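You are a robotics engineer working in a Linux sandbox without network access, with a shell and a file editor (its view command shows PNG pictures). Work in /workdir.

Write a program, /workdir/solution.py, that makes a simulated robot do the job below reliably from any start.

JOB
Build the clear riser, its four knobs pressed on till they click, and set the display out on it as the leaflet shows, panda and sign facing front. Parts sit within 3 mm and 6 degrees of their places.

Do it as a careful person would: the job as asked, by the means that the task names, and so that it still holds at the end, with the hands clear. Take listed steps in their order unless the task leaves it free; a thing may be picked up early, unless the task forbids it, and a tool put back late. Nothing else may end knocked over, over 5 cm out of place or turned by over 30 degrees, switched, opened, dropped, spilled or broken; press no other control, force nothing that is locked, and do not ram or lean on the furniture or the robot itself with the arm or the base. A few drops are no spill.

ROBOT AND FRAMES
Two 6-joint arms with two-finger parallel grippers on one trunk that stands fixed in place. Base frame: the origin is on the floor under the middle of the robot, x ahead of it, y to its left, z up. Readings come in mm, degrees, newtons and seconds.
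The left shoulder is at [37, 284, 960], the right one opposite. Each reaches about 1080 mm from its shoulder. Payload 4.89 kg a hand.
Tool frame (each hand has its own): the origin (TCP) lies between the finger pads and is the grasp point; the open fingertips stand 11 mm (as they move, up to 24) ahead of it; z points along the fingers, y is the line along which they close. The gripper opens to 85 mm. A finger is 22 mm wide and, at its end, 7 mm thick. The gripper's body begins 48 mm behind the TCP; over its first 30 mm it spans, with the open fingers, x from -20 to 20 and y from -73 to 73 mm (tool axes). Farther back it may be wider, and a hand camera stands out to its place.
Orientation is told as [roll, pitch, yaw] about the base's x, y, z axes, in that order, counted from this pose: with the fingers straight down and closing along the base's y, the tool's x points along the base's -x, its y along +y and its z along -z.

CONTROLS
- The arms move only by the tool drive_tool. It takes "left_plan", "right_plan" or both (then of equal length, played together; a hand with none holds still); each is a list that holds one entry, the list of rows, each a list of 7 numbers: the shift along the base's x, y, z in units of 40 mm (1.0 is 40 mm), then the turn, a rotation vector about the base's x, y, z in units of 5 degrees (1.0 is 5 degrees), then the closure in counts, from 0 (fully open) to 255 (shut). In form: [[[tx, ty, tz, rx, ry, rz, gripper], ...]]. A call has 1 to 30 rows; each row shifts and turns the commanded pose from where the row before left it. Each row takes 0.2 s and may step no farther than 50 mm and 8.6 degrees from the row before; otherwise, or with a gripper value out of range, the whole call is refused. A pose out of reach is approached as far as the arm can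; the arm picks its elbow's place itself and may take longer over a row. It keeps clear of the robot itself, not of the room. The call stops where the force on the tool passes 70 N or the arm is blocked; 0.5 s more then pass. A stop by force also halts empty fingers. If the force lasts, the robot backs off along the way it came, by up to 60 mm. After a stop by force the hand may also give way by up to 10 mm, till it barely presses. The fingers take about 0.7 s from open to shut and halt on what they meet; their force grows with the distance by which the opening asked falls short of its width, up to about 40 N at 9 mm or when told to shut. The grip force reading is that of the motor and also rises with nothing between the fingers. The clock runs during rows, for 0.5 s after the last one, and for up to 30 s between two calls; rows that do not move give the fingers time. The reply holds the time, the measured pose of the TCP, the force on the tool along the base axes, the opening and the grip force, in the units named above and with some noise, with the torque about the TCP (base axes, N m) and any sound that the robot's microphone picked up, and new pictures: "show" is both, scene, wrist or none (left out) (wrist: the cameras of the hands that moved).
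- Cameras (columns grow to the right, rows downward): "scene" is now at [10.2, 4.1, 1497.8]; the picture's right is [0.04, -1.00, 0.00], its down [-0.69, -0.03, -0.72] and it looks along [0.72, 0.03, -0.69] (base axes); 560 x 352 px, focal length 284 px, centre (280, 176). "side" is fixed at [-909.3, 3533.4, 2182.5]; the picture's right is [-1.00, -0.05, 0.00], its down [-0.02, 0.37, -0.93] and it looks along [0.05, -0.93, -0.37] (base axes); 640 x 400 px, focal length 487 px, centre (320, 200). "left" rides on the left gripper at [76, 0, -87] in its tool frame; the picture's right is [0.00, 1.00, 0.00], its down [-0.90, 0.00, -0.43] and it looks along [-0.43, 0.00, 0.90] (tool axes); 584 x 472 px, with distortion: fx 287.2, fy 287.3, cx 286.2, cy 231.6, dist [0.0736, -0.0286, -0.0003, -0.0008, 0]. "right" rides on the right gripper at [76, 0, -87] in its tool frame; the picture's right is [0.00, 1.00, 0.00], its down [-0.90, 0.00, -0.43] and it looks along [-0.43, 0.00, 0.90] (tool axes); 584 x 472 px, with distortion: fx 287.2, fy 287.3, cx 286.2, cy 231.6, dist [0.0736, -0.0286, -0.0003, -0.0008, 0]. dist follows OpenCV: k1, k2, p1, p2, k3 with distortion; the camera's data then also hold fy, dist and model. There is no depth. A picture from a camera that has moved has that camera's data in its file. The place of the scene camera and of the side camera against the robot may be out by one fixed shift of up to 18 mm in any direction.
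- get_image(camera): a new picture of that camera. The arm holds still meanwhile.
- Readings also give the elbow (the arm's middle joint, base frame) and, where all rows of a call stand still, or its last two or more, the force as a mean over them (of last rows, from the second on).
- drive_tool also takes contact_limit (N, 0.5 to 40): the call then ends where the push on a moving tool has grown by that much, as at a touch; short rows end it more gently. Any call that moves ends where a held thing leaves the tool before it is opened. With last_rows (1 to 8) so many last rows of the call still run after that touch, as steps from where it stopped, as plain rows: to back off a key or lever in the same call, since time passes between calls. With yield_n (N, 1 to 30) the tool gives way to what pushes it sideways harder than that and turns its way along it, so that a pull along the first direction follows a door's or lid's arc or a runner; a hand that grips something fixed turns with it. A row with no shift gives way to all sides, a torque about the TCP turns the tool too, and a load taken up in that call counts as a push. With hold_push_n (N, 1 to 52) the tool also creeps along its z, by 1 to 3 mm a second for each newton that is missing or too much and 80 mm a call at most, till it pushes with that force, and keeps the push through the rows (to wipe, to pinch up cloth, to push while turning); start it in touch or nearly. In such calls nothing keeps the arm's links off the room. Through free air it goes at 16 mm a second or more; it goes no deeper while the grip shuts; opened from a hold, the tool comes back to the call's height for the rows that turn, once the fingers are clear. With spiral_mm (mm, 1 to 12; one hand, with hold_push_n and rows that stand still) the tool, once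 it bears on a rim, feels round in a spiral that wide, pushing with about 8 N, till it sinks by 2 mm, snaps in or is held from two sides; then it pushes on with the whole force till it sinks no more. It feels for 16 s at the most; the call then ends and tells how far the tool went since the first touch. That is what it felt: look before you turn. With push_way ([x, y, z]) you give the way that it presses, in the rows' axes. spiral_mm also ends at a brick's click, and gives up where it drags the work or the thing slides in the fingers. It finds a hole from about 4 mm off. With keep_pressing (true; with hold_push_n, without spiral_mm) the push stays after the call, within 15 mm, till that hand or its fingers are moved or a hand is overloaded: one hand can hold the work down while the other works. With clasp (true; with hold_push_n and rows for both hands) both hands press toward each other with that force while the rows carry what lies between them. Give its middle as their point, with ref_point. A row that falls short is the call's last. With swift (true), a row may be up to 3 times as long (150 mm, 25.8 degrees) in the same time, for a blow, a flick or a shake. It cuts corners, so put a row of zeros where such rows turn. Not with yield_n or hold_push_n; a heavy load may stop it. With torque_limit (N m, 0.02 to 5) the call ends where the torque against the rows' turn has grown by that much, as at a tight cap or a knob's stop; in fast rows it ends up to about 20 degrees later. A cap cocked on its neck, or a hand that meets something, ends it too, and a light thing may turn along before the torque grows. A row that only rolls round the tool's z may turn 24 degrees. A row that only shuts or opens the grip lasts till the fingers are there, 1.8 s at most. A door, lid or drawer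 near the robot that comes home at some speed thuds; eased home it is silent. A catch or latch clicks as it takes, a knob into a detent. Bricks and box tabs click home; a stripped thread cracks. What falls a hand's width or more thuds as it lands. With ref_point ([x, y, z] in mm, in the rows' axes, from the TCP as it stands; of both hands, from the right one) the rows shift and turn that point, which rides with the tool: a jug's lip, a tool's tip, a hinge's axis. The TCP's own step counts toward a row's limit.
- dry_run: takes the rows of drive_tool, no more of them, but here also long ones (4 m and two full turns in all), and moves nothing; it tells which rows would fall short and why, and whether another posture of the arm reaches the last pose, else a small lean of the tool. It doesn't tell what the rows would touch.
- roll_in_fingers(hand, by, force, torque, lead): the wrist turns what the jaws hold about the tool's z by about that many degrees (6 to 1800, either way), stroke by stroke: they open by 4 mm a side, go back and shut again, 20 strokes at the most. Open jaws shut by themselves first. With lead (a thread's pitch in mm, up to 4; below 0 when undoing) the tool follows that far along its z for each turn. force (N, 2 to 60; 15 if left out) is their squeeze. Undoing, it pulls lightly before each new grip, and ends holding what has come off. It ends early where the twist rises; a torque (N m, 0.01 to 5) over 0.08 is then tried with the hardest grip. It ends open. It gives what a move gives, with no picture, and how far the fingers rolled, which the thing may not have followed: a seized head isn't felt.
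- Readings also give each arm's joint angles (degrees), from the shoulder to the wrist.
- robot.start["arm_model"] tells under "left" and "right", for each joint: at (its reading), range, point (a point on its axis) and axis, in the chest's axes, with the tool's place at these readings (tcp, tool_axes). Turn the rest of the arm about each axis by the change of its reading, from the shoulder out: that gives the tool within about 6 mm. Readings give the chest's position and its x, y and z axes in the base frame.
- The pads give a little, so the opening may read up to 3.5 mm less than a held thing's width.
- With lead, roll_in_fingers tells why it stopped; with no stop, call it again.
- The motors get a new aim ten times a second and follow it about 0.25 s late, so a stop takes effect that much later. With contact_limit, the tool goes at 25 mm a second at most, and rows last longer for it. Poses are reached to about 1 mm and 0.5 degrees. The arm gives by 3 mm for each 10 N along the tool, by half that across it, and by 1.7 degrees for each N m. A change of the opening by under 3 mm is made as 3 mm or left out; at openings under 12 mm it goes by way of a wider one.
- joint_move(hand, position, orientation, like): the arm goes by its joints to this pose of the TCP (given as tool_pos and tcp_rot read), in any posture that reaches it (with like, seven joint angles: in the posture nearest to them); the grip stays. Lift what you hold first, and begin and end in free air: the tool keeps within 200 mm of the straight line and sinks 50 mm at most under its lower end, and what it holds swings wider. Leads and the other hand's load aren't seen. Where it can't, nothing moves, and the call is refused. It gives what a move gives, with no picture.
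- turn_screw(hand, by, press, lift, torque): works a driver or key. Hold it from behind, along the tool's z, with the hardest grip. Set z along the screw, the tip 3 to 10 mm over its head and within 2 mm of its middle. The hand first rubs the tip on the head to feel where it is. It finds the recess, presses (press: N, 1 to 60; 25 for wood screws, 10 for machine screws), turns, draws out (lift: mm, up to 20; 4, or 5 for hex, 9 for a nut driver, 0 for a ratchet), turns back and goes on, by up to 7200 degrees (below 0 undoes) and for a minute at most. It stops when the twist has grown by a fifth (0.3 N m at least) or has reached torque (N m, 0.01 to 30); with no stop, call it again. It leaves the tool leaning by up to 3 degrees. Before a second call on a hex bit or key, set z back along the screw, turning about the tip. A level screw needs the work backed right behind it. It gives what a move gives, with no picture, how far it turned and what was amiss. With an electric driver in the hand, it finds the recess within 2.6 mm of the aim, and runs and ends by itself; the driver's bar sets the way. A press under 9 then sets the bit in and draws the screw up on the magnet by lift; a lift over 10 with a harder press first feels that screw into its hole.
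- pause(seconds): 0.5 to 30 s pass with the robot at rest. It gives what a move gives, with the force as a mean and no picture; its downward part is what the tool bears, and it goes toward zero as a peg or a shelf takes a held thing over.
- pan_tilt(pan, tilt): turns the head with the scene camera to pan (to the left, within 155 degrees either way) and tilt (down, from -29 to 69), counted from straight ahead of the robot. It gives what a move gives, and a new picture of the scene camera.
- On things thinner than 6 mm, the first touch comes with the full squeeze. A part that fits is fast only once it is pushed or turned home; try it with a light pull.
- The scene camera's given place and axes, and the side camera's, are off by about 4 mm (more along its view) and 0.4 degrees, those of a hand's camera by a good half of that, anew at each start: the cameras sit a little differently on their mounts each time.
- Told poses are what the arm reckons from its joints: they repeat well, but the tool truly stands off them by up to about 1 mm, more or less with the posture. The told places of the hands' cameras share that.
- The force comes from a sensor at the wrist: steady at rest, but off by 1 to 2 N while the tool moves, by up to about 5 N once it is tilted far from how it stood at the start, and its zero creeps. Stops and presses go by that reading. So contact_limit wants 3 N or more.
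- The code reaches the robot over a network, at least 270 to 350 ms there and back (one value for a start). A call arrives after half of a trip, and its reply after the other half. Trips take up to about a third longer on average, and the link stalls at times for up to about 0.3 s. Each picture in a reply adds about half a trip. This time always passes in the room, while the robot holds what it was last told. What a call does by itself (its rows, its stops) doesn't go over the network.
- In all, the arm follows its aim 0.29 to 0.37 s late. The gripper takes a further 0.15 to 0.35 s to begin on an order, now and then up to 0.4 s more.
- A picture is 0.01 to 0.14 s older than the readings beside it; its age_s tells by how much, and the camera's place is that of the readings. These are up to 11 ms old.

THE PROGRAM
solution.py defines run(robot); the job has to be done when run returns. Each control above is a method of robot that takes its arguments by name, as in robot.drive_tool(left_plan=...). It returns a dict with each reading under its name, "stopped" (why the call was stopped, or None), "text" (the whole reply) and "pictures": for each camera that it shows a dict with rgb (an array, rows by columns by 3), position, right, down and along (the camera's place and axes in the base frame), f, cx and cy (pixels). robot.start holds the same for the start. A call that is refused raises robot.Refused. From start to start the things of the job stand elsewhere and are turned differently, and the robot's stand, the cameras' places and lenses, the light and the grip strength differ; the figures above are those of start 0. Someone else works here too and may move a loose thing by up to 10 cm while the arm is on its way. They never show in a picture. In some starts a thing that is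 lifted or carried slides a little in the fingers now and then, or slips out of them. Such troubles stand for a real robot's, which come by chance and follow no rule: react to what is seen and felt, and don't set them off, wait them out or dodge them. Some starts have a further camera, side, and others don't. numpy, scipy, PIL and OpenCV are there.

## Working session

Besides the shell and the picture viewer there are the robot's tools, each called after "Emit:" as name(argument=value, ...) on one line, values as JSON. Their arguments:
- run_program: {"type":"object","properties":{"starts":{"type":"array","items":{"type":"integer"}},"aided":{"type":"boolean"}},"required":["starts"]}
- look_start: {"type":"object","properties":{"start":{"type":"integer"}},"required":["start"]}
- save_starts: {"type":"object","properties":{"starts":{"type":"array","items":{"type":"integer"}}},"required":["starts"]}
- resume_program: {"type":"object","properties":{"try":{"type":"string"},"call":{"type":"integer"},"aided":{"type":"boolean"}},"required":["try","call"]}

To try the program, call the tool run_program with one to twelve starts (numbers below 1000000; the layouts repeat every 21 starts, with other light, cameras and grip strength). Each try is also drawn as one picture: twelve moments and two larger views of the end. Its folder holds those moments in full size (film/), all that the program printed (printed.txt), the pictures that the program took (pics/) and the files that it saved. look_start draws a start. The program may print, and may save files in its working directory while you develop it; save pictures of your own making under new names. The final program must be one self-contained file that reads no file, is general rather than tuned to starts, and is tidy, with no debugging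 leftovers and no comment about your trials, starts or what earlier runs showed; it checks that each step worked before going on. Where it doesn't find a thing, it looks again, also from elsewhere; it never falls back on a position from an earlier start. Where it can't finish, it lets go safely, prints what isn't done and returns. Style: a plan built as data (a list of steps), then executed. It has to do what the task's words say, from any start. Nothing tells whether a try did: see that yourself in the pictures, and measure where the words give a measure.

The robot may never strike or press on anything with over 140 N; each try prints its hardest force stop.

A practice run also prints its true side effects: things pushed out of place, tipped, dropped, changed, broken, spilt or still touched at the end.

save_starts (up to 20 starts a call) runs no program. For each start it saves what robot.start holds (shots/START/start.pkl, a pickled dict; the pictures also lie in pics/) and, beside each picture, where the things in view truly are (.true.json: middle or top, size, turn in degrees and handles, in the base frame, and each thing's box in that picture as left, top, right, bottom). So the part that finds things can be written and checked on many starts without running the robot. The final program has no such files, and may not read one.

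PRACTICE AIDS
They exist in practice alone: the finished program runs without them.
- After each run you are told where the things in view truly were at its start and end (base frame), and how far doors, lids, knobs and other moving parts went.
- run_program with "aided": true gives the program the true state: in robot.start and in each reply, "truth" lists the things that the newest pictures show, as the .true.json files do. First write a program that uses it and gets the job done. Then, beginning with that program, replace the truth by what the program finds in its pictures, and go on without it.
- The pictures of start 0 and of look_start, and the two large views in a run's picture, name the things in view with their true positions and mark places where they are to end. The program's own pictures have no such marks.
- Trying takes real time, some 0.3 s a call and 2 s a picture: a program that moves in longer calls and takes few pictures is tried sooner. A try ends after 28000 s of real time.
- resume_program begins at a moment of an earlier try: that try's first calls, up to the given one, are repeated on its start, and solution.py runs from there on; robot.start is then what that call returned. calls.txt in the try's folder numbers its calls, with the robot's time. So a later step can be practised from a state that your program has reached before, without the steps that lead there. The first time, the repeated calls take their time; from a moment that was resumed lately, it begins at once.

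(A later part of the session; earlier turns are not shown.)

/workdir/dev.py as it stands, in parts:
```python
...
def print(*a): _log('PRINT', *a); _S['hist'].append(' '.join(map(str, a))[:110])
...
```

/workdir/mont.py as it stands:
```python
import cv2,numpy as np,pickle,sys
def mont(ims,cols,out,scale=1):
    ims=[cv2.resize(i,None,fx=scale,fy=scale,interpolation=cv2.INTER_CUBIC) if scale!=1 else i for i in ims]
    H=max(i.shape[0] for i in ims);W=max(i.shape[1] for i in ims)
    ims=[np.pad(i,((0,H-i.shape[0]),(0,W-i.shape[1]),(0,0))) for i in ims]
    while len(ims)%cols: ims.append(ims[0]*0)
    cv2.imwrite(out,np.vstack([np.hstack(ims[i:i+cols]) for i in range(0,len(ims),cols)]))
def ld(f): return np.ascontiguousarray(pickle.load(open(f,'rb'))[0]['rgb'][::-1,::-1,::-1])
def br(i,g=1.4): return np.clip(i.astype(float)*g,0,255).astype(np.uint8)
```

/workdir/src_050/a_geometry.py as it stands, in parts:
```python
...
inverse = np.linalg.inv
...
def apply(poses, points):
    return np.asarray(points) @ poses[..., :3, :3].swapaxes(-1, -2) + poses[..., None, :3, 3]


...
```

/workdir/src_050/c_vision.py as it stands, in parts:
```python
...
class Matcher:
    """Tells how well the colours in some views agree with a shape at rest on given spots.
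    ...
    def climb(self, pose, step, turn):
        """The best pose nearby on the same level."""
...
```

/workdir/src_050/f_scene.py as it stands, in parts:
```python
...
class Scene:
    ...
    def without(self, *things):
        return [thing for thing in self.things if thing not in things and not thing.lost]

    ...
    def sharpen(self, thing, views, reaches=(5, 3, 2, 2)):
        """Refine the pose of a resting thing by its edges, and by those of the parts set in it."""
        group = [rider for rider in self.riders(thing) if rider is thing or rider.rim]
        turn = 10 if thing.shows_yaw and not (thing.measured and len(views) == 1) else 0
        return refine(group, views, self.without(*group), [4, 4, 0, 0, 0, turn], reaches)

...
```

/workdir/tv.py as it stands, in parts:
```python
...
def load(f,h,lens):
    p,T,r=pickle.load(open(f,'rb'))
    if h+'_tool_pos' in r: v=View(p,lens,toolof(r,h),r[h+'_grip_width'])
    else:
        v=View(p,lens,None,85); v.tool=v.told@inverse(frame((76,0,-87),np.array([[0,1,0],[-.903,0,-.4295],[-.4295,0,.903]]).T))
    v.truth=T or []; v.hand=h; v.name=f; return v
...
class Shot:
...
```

View /workdir/v/a.png

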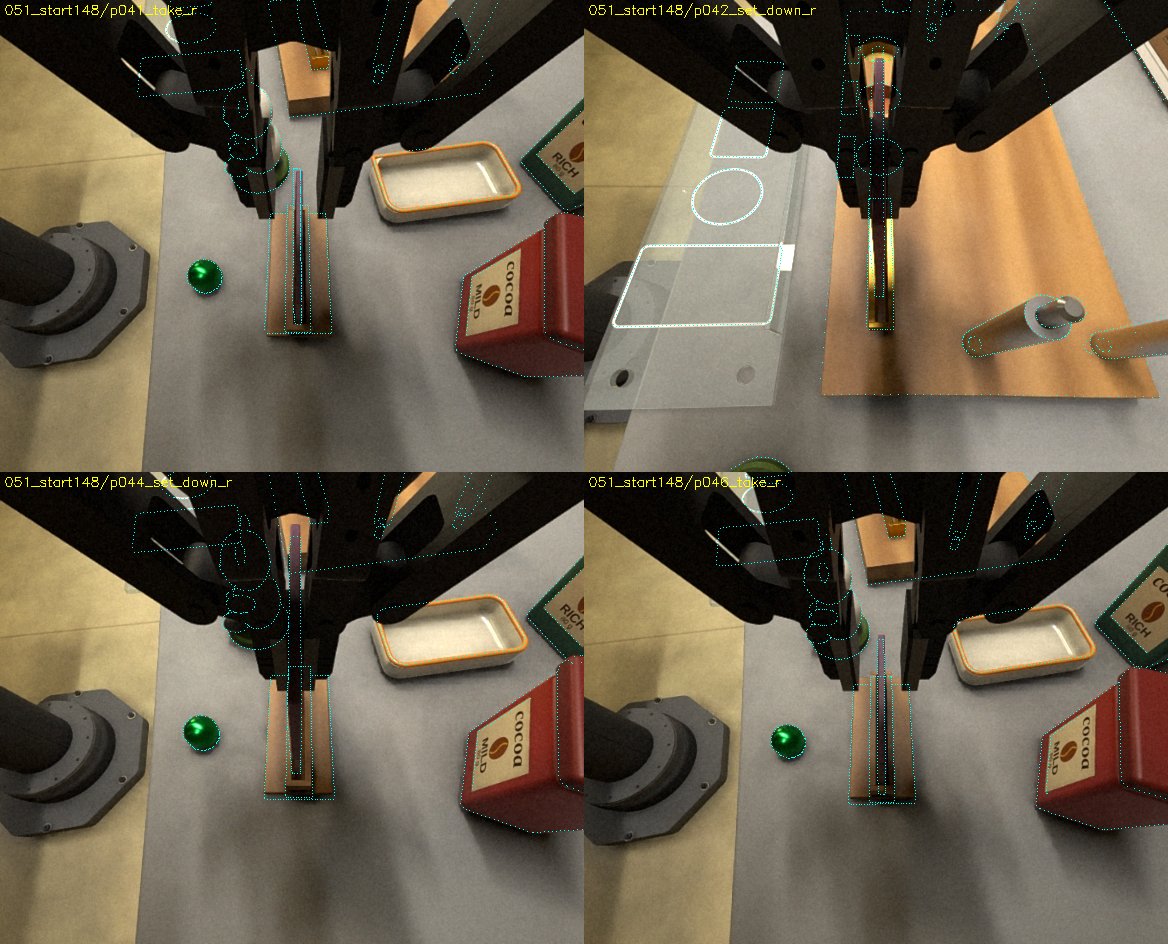

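```bash
cd /workdir && cat tv.py | head -80; grep -n "holder\|sign" src/b_shapes.py src/c_vision.py src/d_space.py
```

```text
"""offline helpers"""
import glob,pickle,time,sys
for _f in sorted(glob.glob('/workdir/src/[a-z]_*.py')): exec(compile(open(_f).read(),_f,'exec'))
from mont import mont,br
np.set_printoptions(precision=1,suppress=True,linewidth=190)
def toolof(r,h): return frame(r[h+'_tool_pos'],Rotation.from_euler('xyz',r[h+'_tcp_rot'],degrees=True).as_matrix()@np.diag([-1.,1,-1]))
def load(f,h,lens):
    p,T,r=pickle.load(open(f,'rb'))
    if h+'_tool_pos' in r: v=View(p,lens,toolof(r,h),r[h+'_grip_width'])
    else:
        v=View(p,lens,None,85); v.tool=v.told@inverse(frame((76,0,-87),np.array([[0,1,0],[-.903,0,-.4295],[-.4295,0,.903]]).T))
    v.truth=T or []; v.hand=h; v.name=f; return v
def survey_views(d,pat='s[012]'):
    L={'left':Lens(),'right':Lens()}; V=[]
    for h in L:
        vs=[load(f,h,L[h]) for f in sorted(glob.glob(f'{d}/{pat}{h[0]}.pkl'))]; L[h].grey=balance(vs); V+=vs
    return V,L
def draw(v,things,g=1.3,k=1,hid=False):
    im=br(v.picture['rgb'][...,::-1],g).copy()
    if hid: m=v.hidden(); im[m&~(cv2.erode(m.astype(np.uint8),np.ones((3,3)))>0)]=(255,0,255)
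    if k!=1: im=cv2.resize(im,None,fx=k,fy=k,interpolation=cv2.INTER_CUBIC)
    for t in things:
        P=contour(v,[t])[0]
        for u in ((v.project(P)+.5)*k-.5).round().astype(int):
            if 0<=u[0]<im.shape[1] and 0<=u[1]<im.shape[0]: im[u[1],u[0]]=(255,255,0)
    return im[::-1,::-1].copy()
def crop(v,t,size=200,g=1.4,things=None,kmax=5):
    uv=v.project(apply(t.pose,t.shape.points)); m=(uv.max(0)+uv.min(0))/2; k=min(kmax,(size-10)/(np.ptp(uv,axis=0).max()+10)); c=size/2
    im=br(cv2.warpAffine(v.picture['rgb'][...,::-1],np.array([[-k,0,c+k*m[0]],[0,-k,c+k*m[1]]]),(size,size),flags=cv2.INTER_CUBIC),g).copy()
    for o in things or [t]:
        P=contour(v,[o])[0]
        for p in (c-k*(v.project(P)-m)).round().astype(int):
            if 0<=p.min() and p.max()<size: im[p[1],p[0]]=(255,255,0)
    return im
DIRS=sorted(glob.glob('/workdir/runs/005_start*')+glob.glob('/workdir/runs/007_start*'),key=lambda d:int(d.split('start')[1])%21)
class Shot:
    def __init__(s,f):
        d=pickle.load(open(f,'rb')); s.__dict__.update(d); s.name=f
        d['picture']['rgb']=cv2.imdecode(d['picture']['rgb'],1)
        s.view=View(d['picture'],Lens(d['error'],d['grey']),d['tool'],d['opening'])
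        s.scene=Scene(); s.scene.sides=d['sides']
        T=[Thing(k,p,lost=l) for k,p,o,r,l,pl in d['things']]
        for t,e in zip(T,d['things']): t.attach(T[e[2]] if e[2] is not None else None); t.rim,t.measured=e[5][:2] if e[5] else (0,False)
        s.scene.things=s.things=T; s.held=T[d['held']] if d['held'] is not None else None
def shots(run,*nums): return [Shot(glob.glob(f'/workdir/runs/{run}/p{n:03d}_*.pkl')[0]) for n in nums]
def sheet(S,cols=3,out='v/a.png',k=1,marks=True,g=1.3):
    ims=[]
    for s in S:
        im=draw(s.view,[t for t in s.things if not t.lost] if marks else [],g=g,k=k); cv2.putText(im,s.name.split('runs/')[1][:-4],(4,14),0,.45,(0,255,255)); ims.append(im)
    mont(ims,cols,out)
src/b_shapes.py:220:    "holder": Shape([slab("wood", 45, 22, 0, 6), slab("wood", 45, 8, 6, 18)], repeat=180),
src/b_shapes.py:225:    "sign": Shape([slab("purple", 40, 2, 0, 60)],
src/b_shapes.py:238:PORTABLE = set(SHAPES) - {"plinth", "deck", "leaflet", "rack", "holder"}
src/b_shapes.py:240:SHAPES["sign in holder"] = Shape(
src/b_shapes.py:241:    [SHAPES["sign"].parts[0].moved(SIGN_IN_HOLDER), *SHAPES["holder"].parts], repeat=180)
src/c_vision.py:393:def read_sign(sign, view):
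src/c_vision.py:394:    """Of the four poses in which the sign has the same outline, take the one that its lettering
src/c_vision.py:398:        pixels = view.project(apply(sign.pose, np.c_[x, np.full(len(x), -2), z]))
src/c_vision.py:402:    if apply(inverse(sign.pose), [view.eye])[0, 1] > 0:
src/c_vision.py:403:        sign.pose = sign.pose @ about(Z, 180)
src/c_vision.py:406:        sign.pose = nudged(sign.pose, [0, 0, 0, *turn], sign.shape.middle)
src/c_vision.py:426:        angles, out = np.radians(np.arange(-45, 46, 10)), 0.8 * np.sign(along) * Z
src/d_space.py:156:    "sign": [Handle(4, (18, 30), (0, 180))],
```

```bash
cd /workdir && cat src/c_vision.py | sed -n 1,330p
```

```text
# -------------------------------------------------------------------------------------- vision

# Ranges of hue, saturation and value, in a picture balanced so that the table is (1, 1, 1).
COLOURS = {
    "table": ((-60, 300), (0, 0.14), (0.4, 1.7)),
    "wood": ((22, 37), (0.33, 0.8), (0.25, 1.9)),
    "yellow": ((38, 58), (0.4, 1), (0.5, 9)),
    "orange": ((9, 27), (0.55, 1), (0.5, 9)),
    "blue": ((205, 238), (0.28, 1), (0.25, 9)),
    "green": ((140, 200), (0.14, 1), (0.08, 0.9)),
    "red": ((-14, 12), (0.4, 1), (0.15, 1.4)),
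    "foil": ((105, 153), (0.55, 1), (0.1, 9)),
    "lawn": ((58, 110), (0.3, 1), (0.12, 1.3)),
    "purple": ((-75, 20), (0.13, 0.6), (0.15, 1.1)),
    "brass": ((34, 60), (0.45, 1), (0.15, 9)),
    "rim": ((18, 42), (0.25, 1), (0.5, 9)),
    "paper": ((25, 70), (0.055, 0.32), (0.5, 9)),
    "label": ((25, 60), (0.15, 0.62), (0.4, 9)),
    "glare": ((-60, 300), (0, 0.2), (1.5, 9)),
    "black": ((-60, 300), (0, 1), (0, 0.4)),
    "gleam": ((-60, 300), (0, 0.4), (0.8, 9)),
    "line": ((-60, 300), (0, 0.5), (0.5, 9)),
}
BITS = {name: 1 << i for i, name in enumerate(COLOURS)}
HIDDEN, VEILED = 1 << len(COLOURS), 2 << len(COLOURS)


def bits_of(part):
    return sum(BITS[name] for name in part.colour.split())


def square(size):
    return np.ones((size, size), np.uint8)


def backdrop(image, size):
    """The image without its bright streaks and specks that are narrower than so many pixels."""
    return cv2.morphologyEx(image, cv2.MORPH_OPEN, square(size))


@dataclass
class Lens:
    """Corrections to a hand camera: shift (3), turn (3), focal length in percent; table colour."""
    error: np.ndarray = field(default_factory=lambda: np.zeros(7))
    grey: np.ndarray = None


class View:
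    """One picture of a hand camera, with the pose of the tool that took it."""

    def __init__(self, picture, lens, tool, opening):
        self.picture, self.lens, self.tool, self.opening = picture, lens, tool, opening
        self.rgb = cv2.GaussianBlur(picture["rgb"].astype(np.float32), (0, 0), 0.7)
        self.size = np.array(self.rgb.shape[1::-1])
        left, _, right = np.linalg.svd([picture[axis] for axis in ("right", "down", "along")])
        self.told = frame(picture["position"], (left @ right).T)
        self.correct()

    def correct(self):
        self.camera = nudged(self.told, self.lens.error[:6])
        self.eye = place_of(self.camera)

    def project(self, points):
        """Pixel positions of points; those behind the camera land far outside the picture."""
        picture, local = self.picture, (points - self.eye) @ self.camera[:3, :3]
        x, y = (local[..., i] / np.maximum(local[..., 2], 1) for i in (0, 1))
        k1, k2, p1, p2, k3 = picture["dist"]
        r = np.minimum(x * x + y * y, 2)
        gain, zoom = 1 + r * (k1 + r * (k2 + r * k3)), 1 + self.lens.error[6] / 100
        u = (x * gain + 2 * p1 * x * y + p2 * (r + 2 * x * x)) * picture["f"] * zoom
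        v = (y * gain + 2 * p2 * x * y + p1 * (r + 2 * y * y)) * picture["fy"] * zoom
        return np.stack([u + picture["cx"] - 0.5, v + picture["cy"] - 0.5], -1)

    def lookup(self, image, pixels):
        """The nearest pixels' values; what lies outside gets the value of the border."""
        index = np.clip(pixels + 0.5, 0, self.size - 1).astype(np.int32)
        return image[index[..., 1], index[..., 0]]

    def cover(self, mask, pose, part):
        points = apply(pose, part.points)
        points = points[(points - self.eye) @ self.camera[:3, 2] > 10]
        if len(points):
            corners = self.project(points).round().astype(np.int32)
            cv2.fillConvexPoly(mask, cv2.convexHull(corners), 1)

    @cached_property
    def own_hand(self):
        mask = np.zeros(self.rgb.shape[:2], np.uint8)
        mask[[0, -1]] = mask[:, [0, -1]] = 1
        for part in finger_parts(self.opening) + [PALM]:
            self.cover(mask, self.tool, part)
        return mask

    def hidden(self, others=(), thing=None):
        """The pixels that show the hand, or other things that may hide the thing or pass for it."""
        mask = self.own_hand.copy()
        for other in others:
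            hides = {"solid": True, "print": True, "line": other.rides_on(thing),
                     "support": thing and thing.shape.radius > 90 and not thing.rides_on(other)}
            for part in other.shape.parts:
                if hides.get(part.role):
                    self.cover(mask, other.pose, part)
        return cv2.dilate(mask, square(5)) > 0

    def veiled(self, others):
        """The pixels in which the deck, once it is on its posts, pales whatever is below it."""
        mask = np.zeros(self.rgb.shape[:2], np.uint8)
        for deck in [other for other in others if other.kind == "deck" and other.on]:
            for part in deck.shape.parts:
                self.cover(mask, deck.pose, part)
        return mask > 0

    def behind(self, other, thing):
        """Whether a small thing stands wholly beyond another one."""
        far, near = (length(apply(item.pose, item.shape.points)[:, :2] - self.eye[:2])
                     for item in (other, thing))
        return other.kind in PORTABLE and far.min() > near.max()

    @cached_property
    def colours(self):
        """For each pixel, the bits of all the colours that it might be."""
        balanced = (self.rgb / self.lens.grey).astype(np.float32)
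        hue, saturation, value = cv2.split(cv2.cvtColor(balanced, cv2.COLOR_RGB2HSV))
        grey = balanced.mean(-1)
        also = {"line": grey > 1.1 * backdrop(grey, 7) + 0.02,
                "gleam": grey > 1.3 * backdrop(grey, 13),
                "rim": saturation > backdrop(saturation, 13) + 0.17}
        bits = np.zeros(hue.shape, np.int32)
        for name, (hues, saturations, values) in COLOURS.items():
            match = ((hue - hues[0]) % 360 <= hues[1] - hues[0]) & also.get(name, True)
            match &= (saturation >= saturations[0]) & (saturation <= saturations[1])
            match &= (value >= values[0]) & (value <= values[1])
            if name in also:
                match = cv2.dilate(match.astype(np.uint8), square(9 if name == "gleam" else 3)) > 0
            bits[match] |= BITS[name]
        return bits


def table_grid(spacing):
    """Points on the part of the table plane that the arms reach."""
    x, y = np.meshgrid(np.arange(520, 1160, spacing), np.arange(-700, 780, spacing), indexing="ij")
    return np.stack([x, y, np.full(x.shape, TABLE)], -1)


def balance(views):
    """The colour of the table, which fills most of these views of one camera."""
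    points = table_grid(10)[10:-12, 30:-30].reshape(-1, 3)
    seen = np.vstack([view.lookup(view.rgb, pixels)[~view.lookup(view.hidden(), pixels)]
                      for view in views for pixels in [view.project(points)]])
    grey = np.median(seen[seen.min(1) > 0.7 * seen.max(1)], axis=0)
    for _ in range(3):
        grey = np.median(seen[(seen / grey).min(1) > 0.88 * (seen / grey).max(1)], axis=0)
    return grey


def table_outline(views):
    """The four corners of the stretch of table top that the views show."""
    points = table_grid(3)
    votes = sum(np.where(view.lookup(view.colours, pixels) & BITS["table"], 1, -1)
                * ~view.lookup(view.hidden(), pixels)
                for view in views for pixels in [view.project(points)])
    bare = backdrop((votes > 0).astype(np.uint8), 7)
    _, labels, stats, _ = cv2.connectedComponentsWithStats(bare)
    top = points[labels == 1 + stats[1:, cv2.CC_STAT_AREA].argmax()]
    return cv2.boxPoints(cv2.minAreaRect(top[:, :2].astype(np.float32)))


def sky():
    """Directions spread evenly over the upper half of a sphere."""
    height, angle = (np.arange(130) + 0.5) / 130, np.arange(130) * np.pi * (3 - 5 ** 0.5)
    return np.c_[np.c_[np.cos(angle), np.sin(angle)] * np.sqrt(1 - height ** 2)[:, None], height]


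SKY = sky()


@cache
def template(shape, rest):
    """The shape resting on level ground: its pose, sample points on its surface and on rings
    around it, their colours, which are on the surface, and their weights from each direction."""
    pose = shape.resting(rest)
    points, normals, bits = shape.samples
    body = apply(pose, shape.points)
    corners = body[ConvexHull(body[:, :2]).vertices] * (1, 1, 0)
    ring = trace(corners, length(corners - np.roll(corners, 1, 0)).sum() / 40)
    outward = np.cross(np.roll(ring, -1, 0) - np.roll(ring, 1, 0), Z)
    ring += outward / length(outward)[:, None] * (5 + shape.radius / 25)
    ring = np.vstack([ring, ring + min(body[:, 2].max(), 90) * Z]) if shape.solids else ring[:0]
    ways = SKY @ pose[:3, :3]
    weights, ring_weights = (ways @ normals.T).clip(min=0), np.ones((len(ways), len(ring)))
    for part in shape.solids:
        weights *= ~part.crossed(points, ways[:, None], 0, 1e3)
        ring_weights *= ~part.crossed(apply(inverse(pose), ring), ways[:, None], -1e3, 1e3)
    return (pose, np.vstack([apply(pose, points), ring]),
            np.r_[bits, np.full(len(ring), bits_of(shape.parts[0]))],
            np.arange(len(points) + len(ring)) < len(points), np.c_[weights, ring_weights])


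class Matcher:
    """Tells how well the colours in some views agree with a shape at rest on given spots.

    The surface has to show its colours, and the rings around it other ones."""

    def __init__(self, thing, views, others, rest):
        self.shape, self.views = thing.shape, views
        self.rest, *self.samples, self.weights = template(thing.shape, rest)
        self.images = [np.where(view.hidden(others, thing), HIDDEN,
                                view.colours | VEILED * view.veiled(others)) for view in views]

    @staticmethod
    def blind(spots):
        """The bits of the pixels that tell nothing about a thing on each of these spots."""
        return np.where(spots[..., 2, 3:] < TABLE + SHOULDER, HIDDEN | VEILED, HIDDEN)

    def tally(self, poses, stride=1):
        """Summed over the views: how much is in sight and how much of that disagrees,
        each for the surface and for the rings."""
        points, bits, surface = (column[::stride] for column in self.samples)
        world = apply(poses, points).astype(np.float32)
        middle = apply(poses, [points.mean(0)])[..., 0, :]
        groups = np.c_[surface, ~surface] / len(points)
        sight, wrong = np.zeros((2,) + poses.shape[:-2] + (2,))
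        for view, image in zip(self.views, self.images):
            way = np.einsum("...i,...ij->...j", view.eye - middle, poses[..., :3, :3])
            found = view.lookup(image, view.project(world))
            weight = self.weights[:, ::stride][(way @ SKY.T).argmax(-1)]
            weight *= found & self.blind(poses) == 0
            sight += weight @ groups
            wrong += (weight * ((found & bits > 0) != surface)) @ groups
        return sight, wrong

    def score(self, poses, stride=1):
        sight, wrong = self.tally(poses, stride)
        return 0.6 * sight[..., 0] - wrong[..., 0] - wrong[..., 1]

    def likeness(self, pose, least=0.01):
        """The share of the surface that agrees, less what the rings speak against it;
        0 if too little is in sight."""
        sight, wrong = self.tally(pose)
        return 1 - (wrong[0] + wrong[1]) / sight[0] if sight[0] > least else 0

    def coverage(self, spot):
        """How well the shape's silhouettes and the patches of its colour coincide, from 0 to 1."""
        main, counts = self.shape.parts[0], np.zeros(3)
        for view, image in zip(self.views, self.images):
            drawn = np.zeros(image.shape, np.uint8)
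            view.cover(drawn, spot @ self.rest, main)
            patch = cv2.dilate(np.uint8(image & bits_of(main) > 0), square(3))
            window = (cv2.dilate(drawn, square(15)) > 0) & (image & self.blind(spot) == 0)
            counts += np.bincount((drawn + patch)[window], minlength=3)
        return counts[2] / max(counts[1:].sum(), 1)

    def climb(self, pose, step, turn):
        """The best pose nearby on the same level."""
        while step > 0.4:
            dx, dy, yaw = grid([0, -step, step], [0, -step, step], np.unique([0, -turn, turn]))
            poses = np.vstack([pose[None], pose @ level(dx, dy, 0, yaw)])
            best = self.score(poses).round(9).argmax()
            pose = poses[best]
            if best == 0:
                step, turn = step / 2, turn / 2
        return pose

    def search(self, spots, allowed, step):
        """The best pose, at any yaw, on a grid of spots; None if the colour is nowhere."""
        main = self.shape.parts[0]
        height = apply(self.rest, main.points)[:, 2].mean()
        hits = sum(view.lookup(image, view.project(spots + height * Z)) & bits_of(main) > 0
                   for view, image in zip(self.views, self.images))
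        hits = cv2.GaussianBlur(hits * allowed * 1.0, (0, 0), self.shape.radius / step / 2.5)
        likely = allowed & (hits > 0.15 * hits.max())
        spots = spots[likely][np.argsort(-hits[likely])[:2000]]
        if len(spots) == 0:
            return None
        repeat = self.shape.repeat if abs(self.rest[2, 2]) > 0.99 else 360
        turn = min(np.degrees(step / self.shape.radius) * 1.5, 20) if repeat > 15 else 0
        poses = frame(spots)[:, None] @ about(Z, np.arange(0, repeat, turn or repeat))
        poses = poses.reshape(-1, 4, 4)
        for stride, keep in ((13, 4000), (3, 300), (1, 4)):
            scores = np.concatenate([self.score(poses[i:i + 5000], stride)
                                     for i in range(0, len(poses), 5000)])
            poses = poses[np.argsort(-scores)[:keep]]
        return max((self.climb(pose, step / 2, turn / 2) for pose in poses), key=self.score)


def contour(view, things):
    """Points on the outlines of the things as the view sees them, the outlines' normals in the
    picture, and which of the points are on printed lines."""
    found = []
    for thing in things:
        eye = apply(inverse(thing.pose), [view.eye])[0]
        for part in thing.shape.parts:
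            if part.role in ("clear", "floor"):
                continue
            first, second = part.silhouette(eye)
            ray = (first + second) / 2 - eye
            spans = view.picture["f"] * length(np.cross(second - first, ray)) / length(ray) ** 2
            edge, share = spread_over(spans, np.clip(spans.sum() / 150, 2.5, 8))
            way = (second - first)[edge]
            points = first[edge] + share * way
            found.append((apply(thing.pose, points),
                          apply(thing.pose, points + way / length(way)[:, None]),
                          np.full(len(points), part.role == "line")))
    points, onward, is_line = (np.concatenate(column) for column in zip(*found))
    seen = np.ones(len(points), bool)
    for thing in things:
        local = apply(inverse(thing.pose), np.vstack([view.eye, points]))
        for solid in thing.shape.solids:
            seen &= ~solid.crossed(local[0], local[1:] - local[0], 0, 1)
    way = view.project(onward[seen]) - view.project(points[seen])
    return points[seen], way[:, ::-1] * (1, -1) / (length(way)[:, None] + 1e-9), is_line[seen]


def edges(view, things, hidden, reach):
    """Outline points of the things, the pixels of the edges found near them, and their normals."""
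    points, across, is_line = contour(view, things)
    pixels = view.project(points)
    offsets = np.arange(-reach - 4, reach + 4.01, 0.25)
    probes = (pixels[:, None] + offsets[:, None] * across[:, None]).astype(np.float32)
    profile = cv2.remap(view.rgb, probes[..., 0], probes[..., 1], cv2.INTER_CUBIC)

    def at(shift):
        return profile[:, 16 + shift:len(offsets) - 16 + shift]

    ridge = np.minimum(length(at(0) - at(-14)), length(at(0) - at(14)))
    ridge *= at(0)[..., 0] > at(-14)[..., 0] / 2 + at(14)[..., 0] / 2
    strength = np.where(is_line[:, None], ridge, length(at(3) - at(-3)))
    sharp = np.where(is_line[:, None], length(2 * at(0) - at(-9) - at(9)), strength)
    rows, last = np.arange(len(points)), strength.shape[1] - 3
```

```bash
cd /workdir && cat dev.py; cat build.sh; cat t60.py
```

```text
# ======================= development hook (not part of the final program)
import pickle as _pk, time as _time, traceback as _tb, builtins as _bi, os as _os
np.set_printoptions(precision=1, suppress=True, linewidth=220)
_LOG = open('log.txt', 'w'); _S = dict(n=0, t=0, pic=0, job=None, truth=[], hist=[])
def _log(*a): _bi.print('%6.1f' % _S['t'], *a, file=_LOG, flush=True)
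def print(*a): _log('PRINT', *a); _S['hist'].append(' '.join(map(str, a))[:110])
_NAMES = {'sign in holder': 'sign', 'holder': 'rest', 'rack': 'block'}
def _err(thing):
    c = [o for o in _S['truth'] if _NAMES.get(thing.kind, thing.kind).split()[-1] in o['name']]
    if thing.kind != 'rack': c = [o for o in c if 'block' not in o['name'] and ('rest' not in o['name']) == (thing.kind != 'holder')]
    if not c: return 'no truth'
    m = apply(thing.pose, [thing.shape.middle if thing.kind != 'sign in holder' else (0, 0, 36)])[0]
    o = min(c, key=lambda o: length(o['centre'] - m)); r = thing.shape.repeat
    return 'err %s yaw %.1f tilt %.1f/%s' % (m - o['centre'], ((yaw_of(thing.pose) - o['yaw'] + r / 2) % r - r / 2) * (r > 15), tilt_of(thing.pose), o.get('tilt'))
class _Spy:
    def __init__(s, r): s.r = r; s.start = r.start
    def __getattr__(s, name):
        def call(**kw):
            _S['n'] += 1
            if _S['n'] > _S.get('budget', 1100): raise RuntimeError('call budget')
            rep = getattr(s.r, name)(**kw)
            _S['t'] = rep.get('t', _S['t'])
            if name == 'get_image': _S['truth'] = rep.get('truth') or []
            elif name == 'drive_tool':
                h = 'left' if 'left_plan' in kw else 'right'; rows = np.array(kw[h + '_plan'][0])
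                extra = [l for l in rep['text'].split('\n') if not l.startswith(('t:', 'left', 'right', 'chest', 'head'))]
                _log('  #%d' % _S['n'], h[0], len(rows), 'd', rows[:, :3].sum(0) * 40, 'g', int(rows[0, 6]), {k: v for k, v in kw.items() if 'plan' not in k and k != 'push_way'} or '',
                     '->', rep[h + '_tool_pos'], 'F', rep[h + '_contact_force'], 'w', rep[h + '_grip_width'], rep[h + '_grasp_force'], ' | '.join(extra).replace('the force on the tool changed by as much as was asked; the commanded pose now lies on the row\'s line, as far along as the tool got', 'TOUCH').replace(' (left hand)', '').replace(' (right hand)', '')[:300])
            return rep
        return call
def _wrap(cls, name, after=None, before=None):
    f = getattr(cls, name)
    def g(*a, **k):
        t0 = _time.process_time()
        if before: before(*a, **k)
        r = f(*a, **k)
        if after: after(r, _time.process_time() - t0, *a, **k)
        return r
    setattr(cls, name, g)
def _state():
    j = _S['job']
    return [(t.kind, t.pose, j.scene.things.index(t.on) if t.on else None, t.rest, t.lost, (t.rim, t.measured, [(_ix(s.base), s.place, s.rim) for s in t.seats])) for t in j.scene.things]
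def _ix(t): return _S['job'].scene.things.index(t) if t else None
def _looked(v, dt, hand):
    import sys
    _S['pic'] += 1; j = _S['job']; fr = sys._getframe(2); tag = fr.f_code.co_name
    while tag in ('view_from', 'look_around', 'glance') or '<' in tag: fr = fr.f_back; tag = fr.f_code.co_name
    name = 'p%03d_%s_%s' % (_S['pic'], tag, hand.name[0]); _log('  look', name, ('held ' + _err(hand.held)) if hand.held else '')
    p = dict(v.picture); p['rgb'] = cv2.imencode('.png', p['rgb'])[1]
    _pk.dump(dict(picture=p, tool=hand.tool, opening=hand.opening, error=hand.lens.error, grey=hand.lens.grey, truth=_S['truth'], things=_state(), step=_S.get('step'), call=_S['n'],
                  sides=j.scene.sides if j.scene else None, held=j.scene.things.index(hand.held) if hand.held else None, grasp=hand.grasp, asked=hand.asked,
                  lenses={h.name[0]: (h.lens.error, h.lens.grey) for h in j.hands.values()}, placed={k: j.scene.things.index(t) for k, t in j.placed.items()},
                  handle=hand.handle and vars(hand.handle), clicked=[_ix(t) for t in j.clicked]), open(name + '.pkl', 'wb'))
_wrap(Hand, 'look', _looked)
_wrap(Matcher, 'likeness', lambda r, dt, m, *a: _S.update(like=r))
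_wrap(Scene, 'sharpen', lambda r, dt, *a: _S.setdefault('fits', []).append(r))
_wrap(Scene, 'confirm', lambda r, dt, s, t, v: _log('  confirm', t.kind, r, 'n %d share %.2f like %.2f' % (*max(_S['fits'], key=lambda f: f[0]), _S.get('like', 0)), place_of(t.pose), '%.1f' % yaw_of(t.pose), _err(t)), lambda *a: _S.update(fits=[]))
_wrap(Scene, 'identify', lambda r, dt, s, t, *a: _log('  identify', t.kind, r, t.rest, place_of(t.pose), '%.1f' % yaw_of(t.pose), _err(t), '%.1fs' % dt))
_wrap(Scene, 'discover', lambda r, dt, s, t, *a, **k: _log('  discover', t.kind, r, t.rest, 'like %.2f' % _S.get('like', 0), place_of(t.pose), '%.1f' % yaw_of(t.pose), _err(t) if len(a) > 1 else '', '%.1fs' % dt))
_refine = refine
def refine(things, views, others, spread, *a):
    p0 = things[0].pose; r = _refine(things, views, others, spread, *a)
    if spread[2]: _log('  refine', things[0].kind, 'n %d share %.2f' % r, 'change', place_of(things[0].pose) - place_of(p0), Rotation.from_matrix(things[0].pose[:3, :3] @ p0[:3, :3].T).as_rotvec(degrees=True), _err(things[0]))
    return r
def _planned(m, dt, j, t, goal, start=None):
    f = lambda T: 'lean %.0f roll %.0f spare %.0f' % (tilt_of(T @ DOWN), posture(m.side, T)[1], posture(m.side, T)[0])
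    m and start is None and _log("  plan", t.kind, t.rest, place_of(t.pose), '->', place_of(goal), '%s c%.1f w%.0f o%.0f | %s | %s' % ('LR'[m.side < 0], m.cost, m.handle.width, m.opening, f(t.pose @ m.grasp), f(goal @ m.spin @ m.grasp)) if m else None, '%.1fs' % dt)
_wrap(Job, 'plan', _planned)
_wrap(Job, 'attempt', None, lambda j, s: (_S.update(job=j, step=s.title), _log('STEP', s.title, 'call', _S['n'])))
_calibrate = calibrate
def calibrate(*a):
    r = _calibrate(*a); _log('  calibrated %d' % r, np.round(a[1][0].lens.error, 2).tolist(), place_of(a[0].pose), '%.2f' % yaw_of(a[0].pose)); return r
_run = run
def run(robot):
    try: _run(_Spy(robot))
    except Exception: _log(_tb.format_exc()); _bi.print(_tb.format_exc()[-160:])
    _log('END cpu %.0f' % _time.process_time(), 'calls', _S['n'], 'pics', _S['pic'])
    _pk.dump(_state(), open('end.pkl', 'wb')); _bi.print(len(_S['hist']) - 1, 'setbacks;', _S['hist'][-1:])
def _grade(T):
    get = lambda n: [o for o in T if n in o['name'] and 'block' not in o['name'] and 'rest' not in o['name']]
    pl = get('plinth')[0]; P = level(*pl['centre'][:2], 0, pl['yaw']); loc = lambda o: apply(inverse(P), [o['centre']])[0]
    d = lambda k: (MARKS[k][0], MARKS[k][1] + 35.5)
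    want = [('post', (*a, 803), None) for a in POST_HOLES] + [('tin', (*a, 776.8), None) for a in SOCKETS.values()] + [('knob', (*a, 859), None) for a in POST_HOLES]
    pairs = [(np.array(w[:2]), min(get(n), key=lambda o: length(loc(o) - w))['centre'][:2]) for n, w, _ in want[:7] if get(n)]
    pairs = [(a, b) for a, b in pairs if length(apply(P, [(*a, 0)])[0, :2] - b) < 5]
    if len(pairs) > 2:
        f = least_squares(lambda v: np.concatenate([apply(P @ level(v[0], v[1], 0, v[2]), [(*a, 0)])[0, :2] - b for a, b in pairs] + [v * .2]), np.zeros(3)).x; P = P @ level(f[0], f[1], 0, f[2])
    want += [('sign', (*SLOT, 790), 360), ('deck', (0, 35.5, 860), 360), ('tub', (*d('green tub'), 894), 180), ('tub', (*d('red tub'), 894), 180), ('panda', (*d('panda'), 890), 360), ('dish', (*d('dish'), 860), 180)]
    want += [('truffle', (d('dish')[0], d('dish')[1] + y, 863.8), None) for y in (29, 0, -29)]; out = []
    for n, w, rep in want:
        if not get(n): out.append(n + ' unseen'); continue
        o = min(get(n), key=lambda o: length(loc(o) - w)); e = loc(o) - w; y = ((o['yaw'] - yaw_of(P) + rep / 2) % rep - rep / 2) if rep else 0
        bad = length(e) > 3 or abs(y) > 6 or o.get('tilt', 0) > 6
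        if bad or length(e) > 1.8 or abs(y) > 3: out.append('%s%s %s y%.0f t%s' % ('BAD ' * int(bad), n, e.round(1).tolist() if length(e) < 15 else 'far', y, o.get('tilt', 0)))
    return '; '.join(out) or 'all within 1.8'
_run2 = run
def run(robot):
    _run2(robot)
    T = robot.get_image(camera='scene').get('truth')
    if T: _pk.dump(T, open('endtruth.pkl', 'wb')); _log('PRINT GRADE', _grade(T))
#!/bin/bash
# build.sh [dev]: join src/*.py into solution.py
cd /workdir
python - "$@" <<'PY'
import glob,sys
s='\n'.join(open(f).read() for f in sorted(glob.glob('src/[a-z]_*.py')))
for a in sys.argv[1:]: s+=open(a+'.py').read()
open('solution.py','w').write(s); compile(s,'solution.py','exec'); print(s.count('\n'),'lines')
PY
from tv import *
import collections
E=collections.defaultdict(list)
for d in sorted(sum([glob.glob(f'runs/{r}_start*') for r in sys.argv[1:]],[])):
    try: T=pickle.load(open(d+'/endtruth.pkl','rb'))
    except Exception: continue
    get=lambda n:[o for o in T if n in o['name'] and 'block' not in o['name'] and 'rest' not in o['name']]
    pl=get('plinth')[0]; P=level(*pl['centre'][:2],0,pl['yaw']); loc=lambda o:apply(inverse(P),[o['centre']])[0]
    want=[('post',(*a,803)) for a in POST_HOLES]
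    pairs=[(np.array(w[:2]),min(get(n),key=lambda o:length(loc(o)-w))['centre'][:2]) for n,w in want if get(n)]
    pairs=[(a,b) for a,b in pairs if length(apply(P,[(*a,0)])[0,:2]-b)<5]
    if len(pairs)<4: continue
    f=least_squares(lambda v:np.concatenate([apply(P@level(v[0],v[1],0,v[2]),[(*a,0)])[0,:2]-b for a,b in pairs]),np.zeros(3)).x; P=P@level(f[0],f[1],0,f[2])
    m=lambda k:(MARKS[k][0],MARKS[k][1]+35.5); row={}
    for nm,n,w in [('plinth','plinth',(0,0,756)),('deck','deck',(0,35.5,860)),('gtub','tub',(*m('green tub'),894)),('rtub','tub',(*m('red tub'),894)),('panda','panda',(*m('panda'),890)),('dish','dish',(*m('dish'),860)),('sign','sign',(*SLOT,790))]+[(f'tr{y}','truffle',(m('dish')[0],m('dish')[1]+y,863.8)) for y in (0,29,-29)]+[(k,'tin',(*a,776.8)) for k,a in SOCKETS.items()]+[(f'post{i}','post',(*a,803)) for i,a in enumerate(POST_HOLES)]:
        if get(n):
            e=loc(min(get(n),key=lambda o:length(loc(o)-w)))-w
            if length(e)<6: row[nm]=e[:2]; E[nm].append(e[:2])
    for k in ('gtub','rtub','panda','dish'):
        if k in row and 'deck' in row: E[k+'-deck'].append(row[k]-row['deck'])
for k,v in E.items(): v=np.array(v); print('%-11s n %d mean'%(k,len(v)),v.mean(0).round(2).tolist(),'sd',v.std(0).round(2).tolist(),'max %.1f'%length(v).max())
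```

```bash
cd /workdir && for d in runs/051_start* runs/04[0-4]_start* runs/03[5-9]_start*; do [ -f $d/log.txt ] && echo "$d $(grep 'confirm sign in holder' $d/log.txt | grep -o 'err.*yaw [^ ]*' | tr '\n' '|')"; done | grep err | cut -c1-170; sed -n 330,420p src/c_vision.py
```

```text
runs/051_start147 err [-0.6  1.   0. ] yaw 0.0|err [-0.3 -0.7  0. ] yaw -0.5|
runs/051_start148 err [-1.5  0.4  0. ] yaw -0.4|err [-1.3 -5.1  0. ] yaw -0.8|
runs/051_start149 err [-0.1 -0.2  0. ] yaw 0.2|err [ 0.4 -0.4  0. ] yaw 0.3|
runs/051_start150 err [-0.2 -0.1  0. ] yaw 0.6|err [-0.3 -1.3  0. ] yaw 0.1|
runs/051_start151 err [-0.4  1.3  0. ] yaw 0.3|
runs/051_start152 err [-0.   0.2  0. ] yaw -0.2|err [ 0.5 -0.5  0. ] yaw -0.1|
runs/051_start153 err [-0.6  0.7  0. ] yaw 0.1|
runs/051_start154 err [0.1 0.1 0. ] yaw 0.4|err [-0.   1.1  0. ] yaw 0.7|
runs/051_start155 err [-0.6  1.8  0. ] yaw -0.5|err [ 0.2 -0.3  0. ] yaw -0.4|
runs/051_start156 err [-0.6  1.3  0. ] yaw -1.1|err [0.3 1.1 0. ] yaw -2.0|
runs/051_start157 err [ 0.2 -0.2 -0. ] yaw 0.3|
runs/051_start158 err [ 0.2 -0.   0. ] yaw 1.0|err [0.2 1.2 0. ] yaw 0.3|
runs/035_start1 err [-1.6  0.5  0. ] yaw -0.5|
runs/035_start2 err [-1.4  0.1  0. ] yaw 0.3|
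runs/035_start3 err [-0.7  0.3  0. ] yaw 0.6|err [-0.3 -0.9  0. ] yaw -0.0|
runs/035_start4 err [0.9 0.7 0. ] yaw 0.8|
runs/037_start5 err [-0.6  1.3  0. ] yaw 0.4|
runs/037_start6 err [-0.3 -0.7  0. ] yaw -0.2|
runs/037_start7 err [ 0.3 -0.1  0. ] yaw 0.5|
runs/037_start8 err [-0.7  1.8  0. ] yaw 0.1|
runs/037_start9 err [-0.6  0.8  0. ] yaw -0.2|
    rows, last = np.arange(len(points)), strength.shape[1] - 3
    peak = (strength * (1 - 0.3 * (offsets[16:-16] / reach) ** 2)).argmax(1).clip(2, last)
    for _ in range(4):
        peak = (peak + np.argmax([sharp[rows, peak + i] for i in (-1, 0, 1)], 0) - 1).clip(2, last)
    low, middle, high = (sharp[rows, peak + i] for i in (-2, 0, 2))
    bend = np.minimum(low - 2 * middle + high, -1e-6)
    shift = offsets[16:-16][peak] + np.clip(0.25 * (low - high) / bend, -0.3, 0.3)
    found = pixels + shift[:, None] * across
    good = (strength[rows, peak] > 6) & (abs(shift) < reach - 0.6)
    good &= ~view.lookup(hidden, pixels) & ~view.lookup(hidden, found)
    return points[good], found[good], across[good]


def misfit(view, points, found, across):
    return ((view.project(points) - found) * across).sum(-1)


def refine(things, views, others, spread, reaches=(5, 3, 2, 2)):
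    """Move the first thing, which bears the rest, so that all outlines meet the edges in the views.

    `spread` tells how far it may be off along and about the base's axes; 0 holds that motion
    fixed. Returns how many outline points then lie on an edge, and what share that is of those
    in sight."""
    spread = np.array(spread, float)
    free = spread > 0
    base, start, middle = things[0], things[0].pose, things[0].centre
    masks = [view.hidden([other for other in others if not view.behind(other, base)], base)
             for view in views]

    def motion(values):
        change = np.zeros(6)
        change[free] = values * spread[free]
        return nudged(frame(), change, middle)

    values = np.zeros(free.sum())
    for reach in reaches:
        sightings = [edges(view, things, mask, reach) for view, mask in zip(views, masks)]
        undo = inverse(motion(values))

        def residuals(guess):
            moved = motion(guess) @ undo
            return np.concatenate([misfit(view, apply(moved, points), *rest)
                                   for view, (points, *rest) in zip(views, sightings)])

        values = least_squares(lambda guess: np.r_[residuals(guess), guess * reach / 4], values,
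                               loss="cauchy", f_scale=reach / 4, max_nfev=12).x
        base.pose = motion(values) @ start
    agreeing = (abs(residuals(values)) < 0.8).sum()
    in_sight = sum((~view.lookup(mask, view.project(contour(view, things)[0]))).sum()
                   for view, mask in zip(views, masks))
    return agreeing, agreeing / max(in_sight, 1)


def best_fit(thing, starts, views, others, least=0.5, spread=(3, 3, 4, 3, 3, 3)):
    """Refine a thing from several starts; it takes the best pose if that fits well enough."""
    expected, fits = thing.pose, []
    for thing.pose in starts:
        fits.append((*refine([thing], views, others, spread, (8, 5, 3, 2)), thing.pose))
    _, share, pose = max(fits, key=lambda fit: fit[0])
    thing.pose = pose if share > least else expected
    return share > least


def read_sign(sign, view):
    """Of the four poses in which the sign has the same outline, take the one that its lettering
    tells: the headline is at the top of its front, and its foot and its back are plain."""
    def lettered(low, high):
        x, z = grid(np.arange(-25, 25), np.arange(low, high))
        pixels = view.project(apply(sign.pose, np.c_[x, np.full(len(x), -2), z]))
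        dark, light = np.percentile(view.lookup(view.rgb, pixels)[:, 1], (25, 92))
        return light > 1.5 * dark

    if apply(inverse(sign.pose), [view.eye])[0, 1] > 0:
        sign.pose = sign.pose @ about(Z, 180)
    if not lettered(44, 53):
        turn = (0, 180, 0) if lettered(30, 40) else (0, 0, 180)
        sign.pose = nudged(sign.pose, [0, 0, 0, *turn], sign.shape.middle)


def read_post(post, views, others):
    """Fit a lying post by its gleam, for it mirrors the table and its outline hardly shows. Its
    peg is the end that gleams farther beyond the shoulder. Tells whether it is a post at all."""
    sights = [np.float32(~view.hidden(others, post)) for view in views]
    shades = [np.log(view.rgb[..., 2] + 8) for view in views]       # in blue, wood is dark
    gleams = [cv2.GaussianBlur((shade - backdrop(shade, 25) - 0.3) * sight, (0, 0), 2)
              for shade, sight in zip(shades, sights)]

    def seen(images, poses, points):
        pixels = [view.project(apply(poses, points)).T[::-1] for view in views]
        return np.array([map_coordinates(*pair, order=1).T for pair in zip(images, pixels)])
```

```bash
cd /workdir && cat > t71.py <<'E'
from tv import *
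fs=sorted(glob.glob('runs/0[345][0-9]_start*/p*_take_*.pkl'))
for f in fs:
    d=pickle.load(open(f,'rb'))
    if 'sign' not in str(d.get('step')) : continue
    try: s=Shot(f)
    except Exception as e: continue
    h=[t for t in s.things if t.kind=='sign in holder']
    if not h: continue
    t=h[0]; sc=s.scene; views=[s.view]
    tr=[o for o in s.truth if 'sign' in o['name'] and 'rest' not in o['name']]
    if not tr: continue
    def err(p): return (apply(inverse(p),[tr[0]['centre']])[0]-(0,0,36))[:2]
    m=Matcher(t,views,sc.without(t),t.rest); exp=t.pose
    spot=m.climb(exp@inverse(m.rest),3,4); out=[]
    for t.pose in (exp,spot@m.rest):
        e0=err(t.pose); c,sh=sc.sharpen(t,views); out.append(f'{e0}->{err(t.pose)} n{c} {sh:.2f}')
    print(f[5:28],*out,sep=' | ')
E
python t71.py 2>&1 | tail -70
```

```text
032_start103/p041_take_ | [ 1.7 -0.7]->[-0.6 -0.4] n347 0.72 | [0.1 0.5]->[-0.6 -0.4] n345 0.72
032_start106/p041_take_ | [-0.5 -1.4]->[-0.4 -0.7] n237 0.50 | [ 1.  -0.1]->[-1.2 -0.4] n99 0.26
032_start107/p041_take_ | [-0.1 -0.1]->[1.  0.4] n299 0.61 | [-3.3  1.4]->[-1.8  0.5] n283 0.59
032_start108/p042_take_ | [ 0.2 -1. ]->[1.1 0.2] n321 0.68 | [0.2 0.4]->[1.2 0.2] n320 0.68
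032_start98/p051_take_r | [0.4 0.1]->[-0.8 -0.2] n345 0.74 | [0.4 0.1]->[-0.8 -0.2] n345 0.74
033_start109/p044_take_ | [-0.4 -0.4]->[ 0.6 -0.8] n280 0.72 | [ 0.8 -0.9]->[ 0.7 -0.8] n280 0.72
033_start112/p041_take_ | [-1.4  0.1]->[-0.5 -0. ] n373 0.79 | [-3.5  2.3]->[-1.8  2.2] n131 0.34
033_start114/p041_take_ | [-1.7 -0.4]->[0.2 0.5] n263 0.56 | [2.2 2.3]->[0.1 0.6] n256 0.54
033_start115/p041_take_ | [-0.3  0.1]->[-1.2  0.4] n382 0.82 | [-0.3  0.1]->[-1.2  0.4] n382 0.82
033_start116/p041_take_ | [-0.7 -0.1]->[-1.7  0.6] n364 0.78 | [-3.   1.7]->[-2.9  0.6] n361 0.77
033_start117/p041_take_ | [0.5 0.2]->[-0.5  0.3] n329 0.69 | [0.6 0.4]->[-0.5  0.3] n336 0.71
033_start118/p062_take_ | [-0.8  0.1]->[-1.4  0.3] n267 0.70 | [-3.   0.3]->[-2.5  0.3] n256 0.66
033_start119/p041_take_ | [-0.1  0.7]->[-1.3  0.8] n331 0.76 | [-0.   2.2]->[0.7 0.8] n327 0.75
035_start3/p046_take_r. | [-0.1 -0.7]->[ 1.  -0.1] n338 0.71 | [-0.8  0.8]->[ 1.  -0.1] n339 0.72
046_start134/p041_take_ | [-1.7 -0.8]->[0.1 0.3] n241 0.62 | [-10.7   0.7]->[-8.8  0.3] n206 0.56
046_start138/p044_take_ | [-0.1 -0. ]->[-0.7  0.4] n318 0.69 | [-0.8  0.8]->[-2.3  0.4] n308 0.67
051_start147/p041_take_ | [-0.6 -0.9]->[ 0.7 -0. ] n268 0.57 | [-2.3  1.1]->[ 0.7 -0. ] n263 0.56
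051_start148/p041_take_ | [-0.2 -1.6]->[ 1.1 -0.5] n262 0.55 | [2.7 1.6]->[0.9 1.2] n110 0.29
051_start149/p041_take_ | [ 0.2 -0.1]->[0.3 0.5] n241 0.63 | [-7.3  2.9]->[-6.8  2.5] n125 0.34
051_start150/p041_take_ | [ 0.1 -0.2]->[1.3 0.1] n286 0.59 | [-0.6 -0.4]->[-0.   0.1] n261 0.55
051_start152/p041_take_ | [-0.2 -0. ]->[0.5 0.5] n228 0.47 | [-2.8  3.2]->[-0.3  2.5] n130 0.33
051_start154/p041_take_ | [-0.1  0. ]->[-1.1 -0.2] n270 0.70 | [-4.5  2.5]->[-1.5  2.5] n102 0.27
051_start155/p041_take_ | [-1.8 -0.6]->[0.3 0.2] n280 0.73 | [-7.8 -0.1]->[-7.   0.2] n247 0.67
051_start156/p041_take_ | [-1.1 -1. ]->[-1.1 -0. ] n208 0.46 | [-1.8 -1. ]->[-1.2 -0.1] n208 0.46
051_start158/p041_take_ | [0.1 0.2]->[-1.2  0.4] n322 0.69 | [0.1 0.2]->[-1.2  0.4] n320 0.69
```

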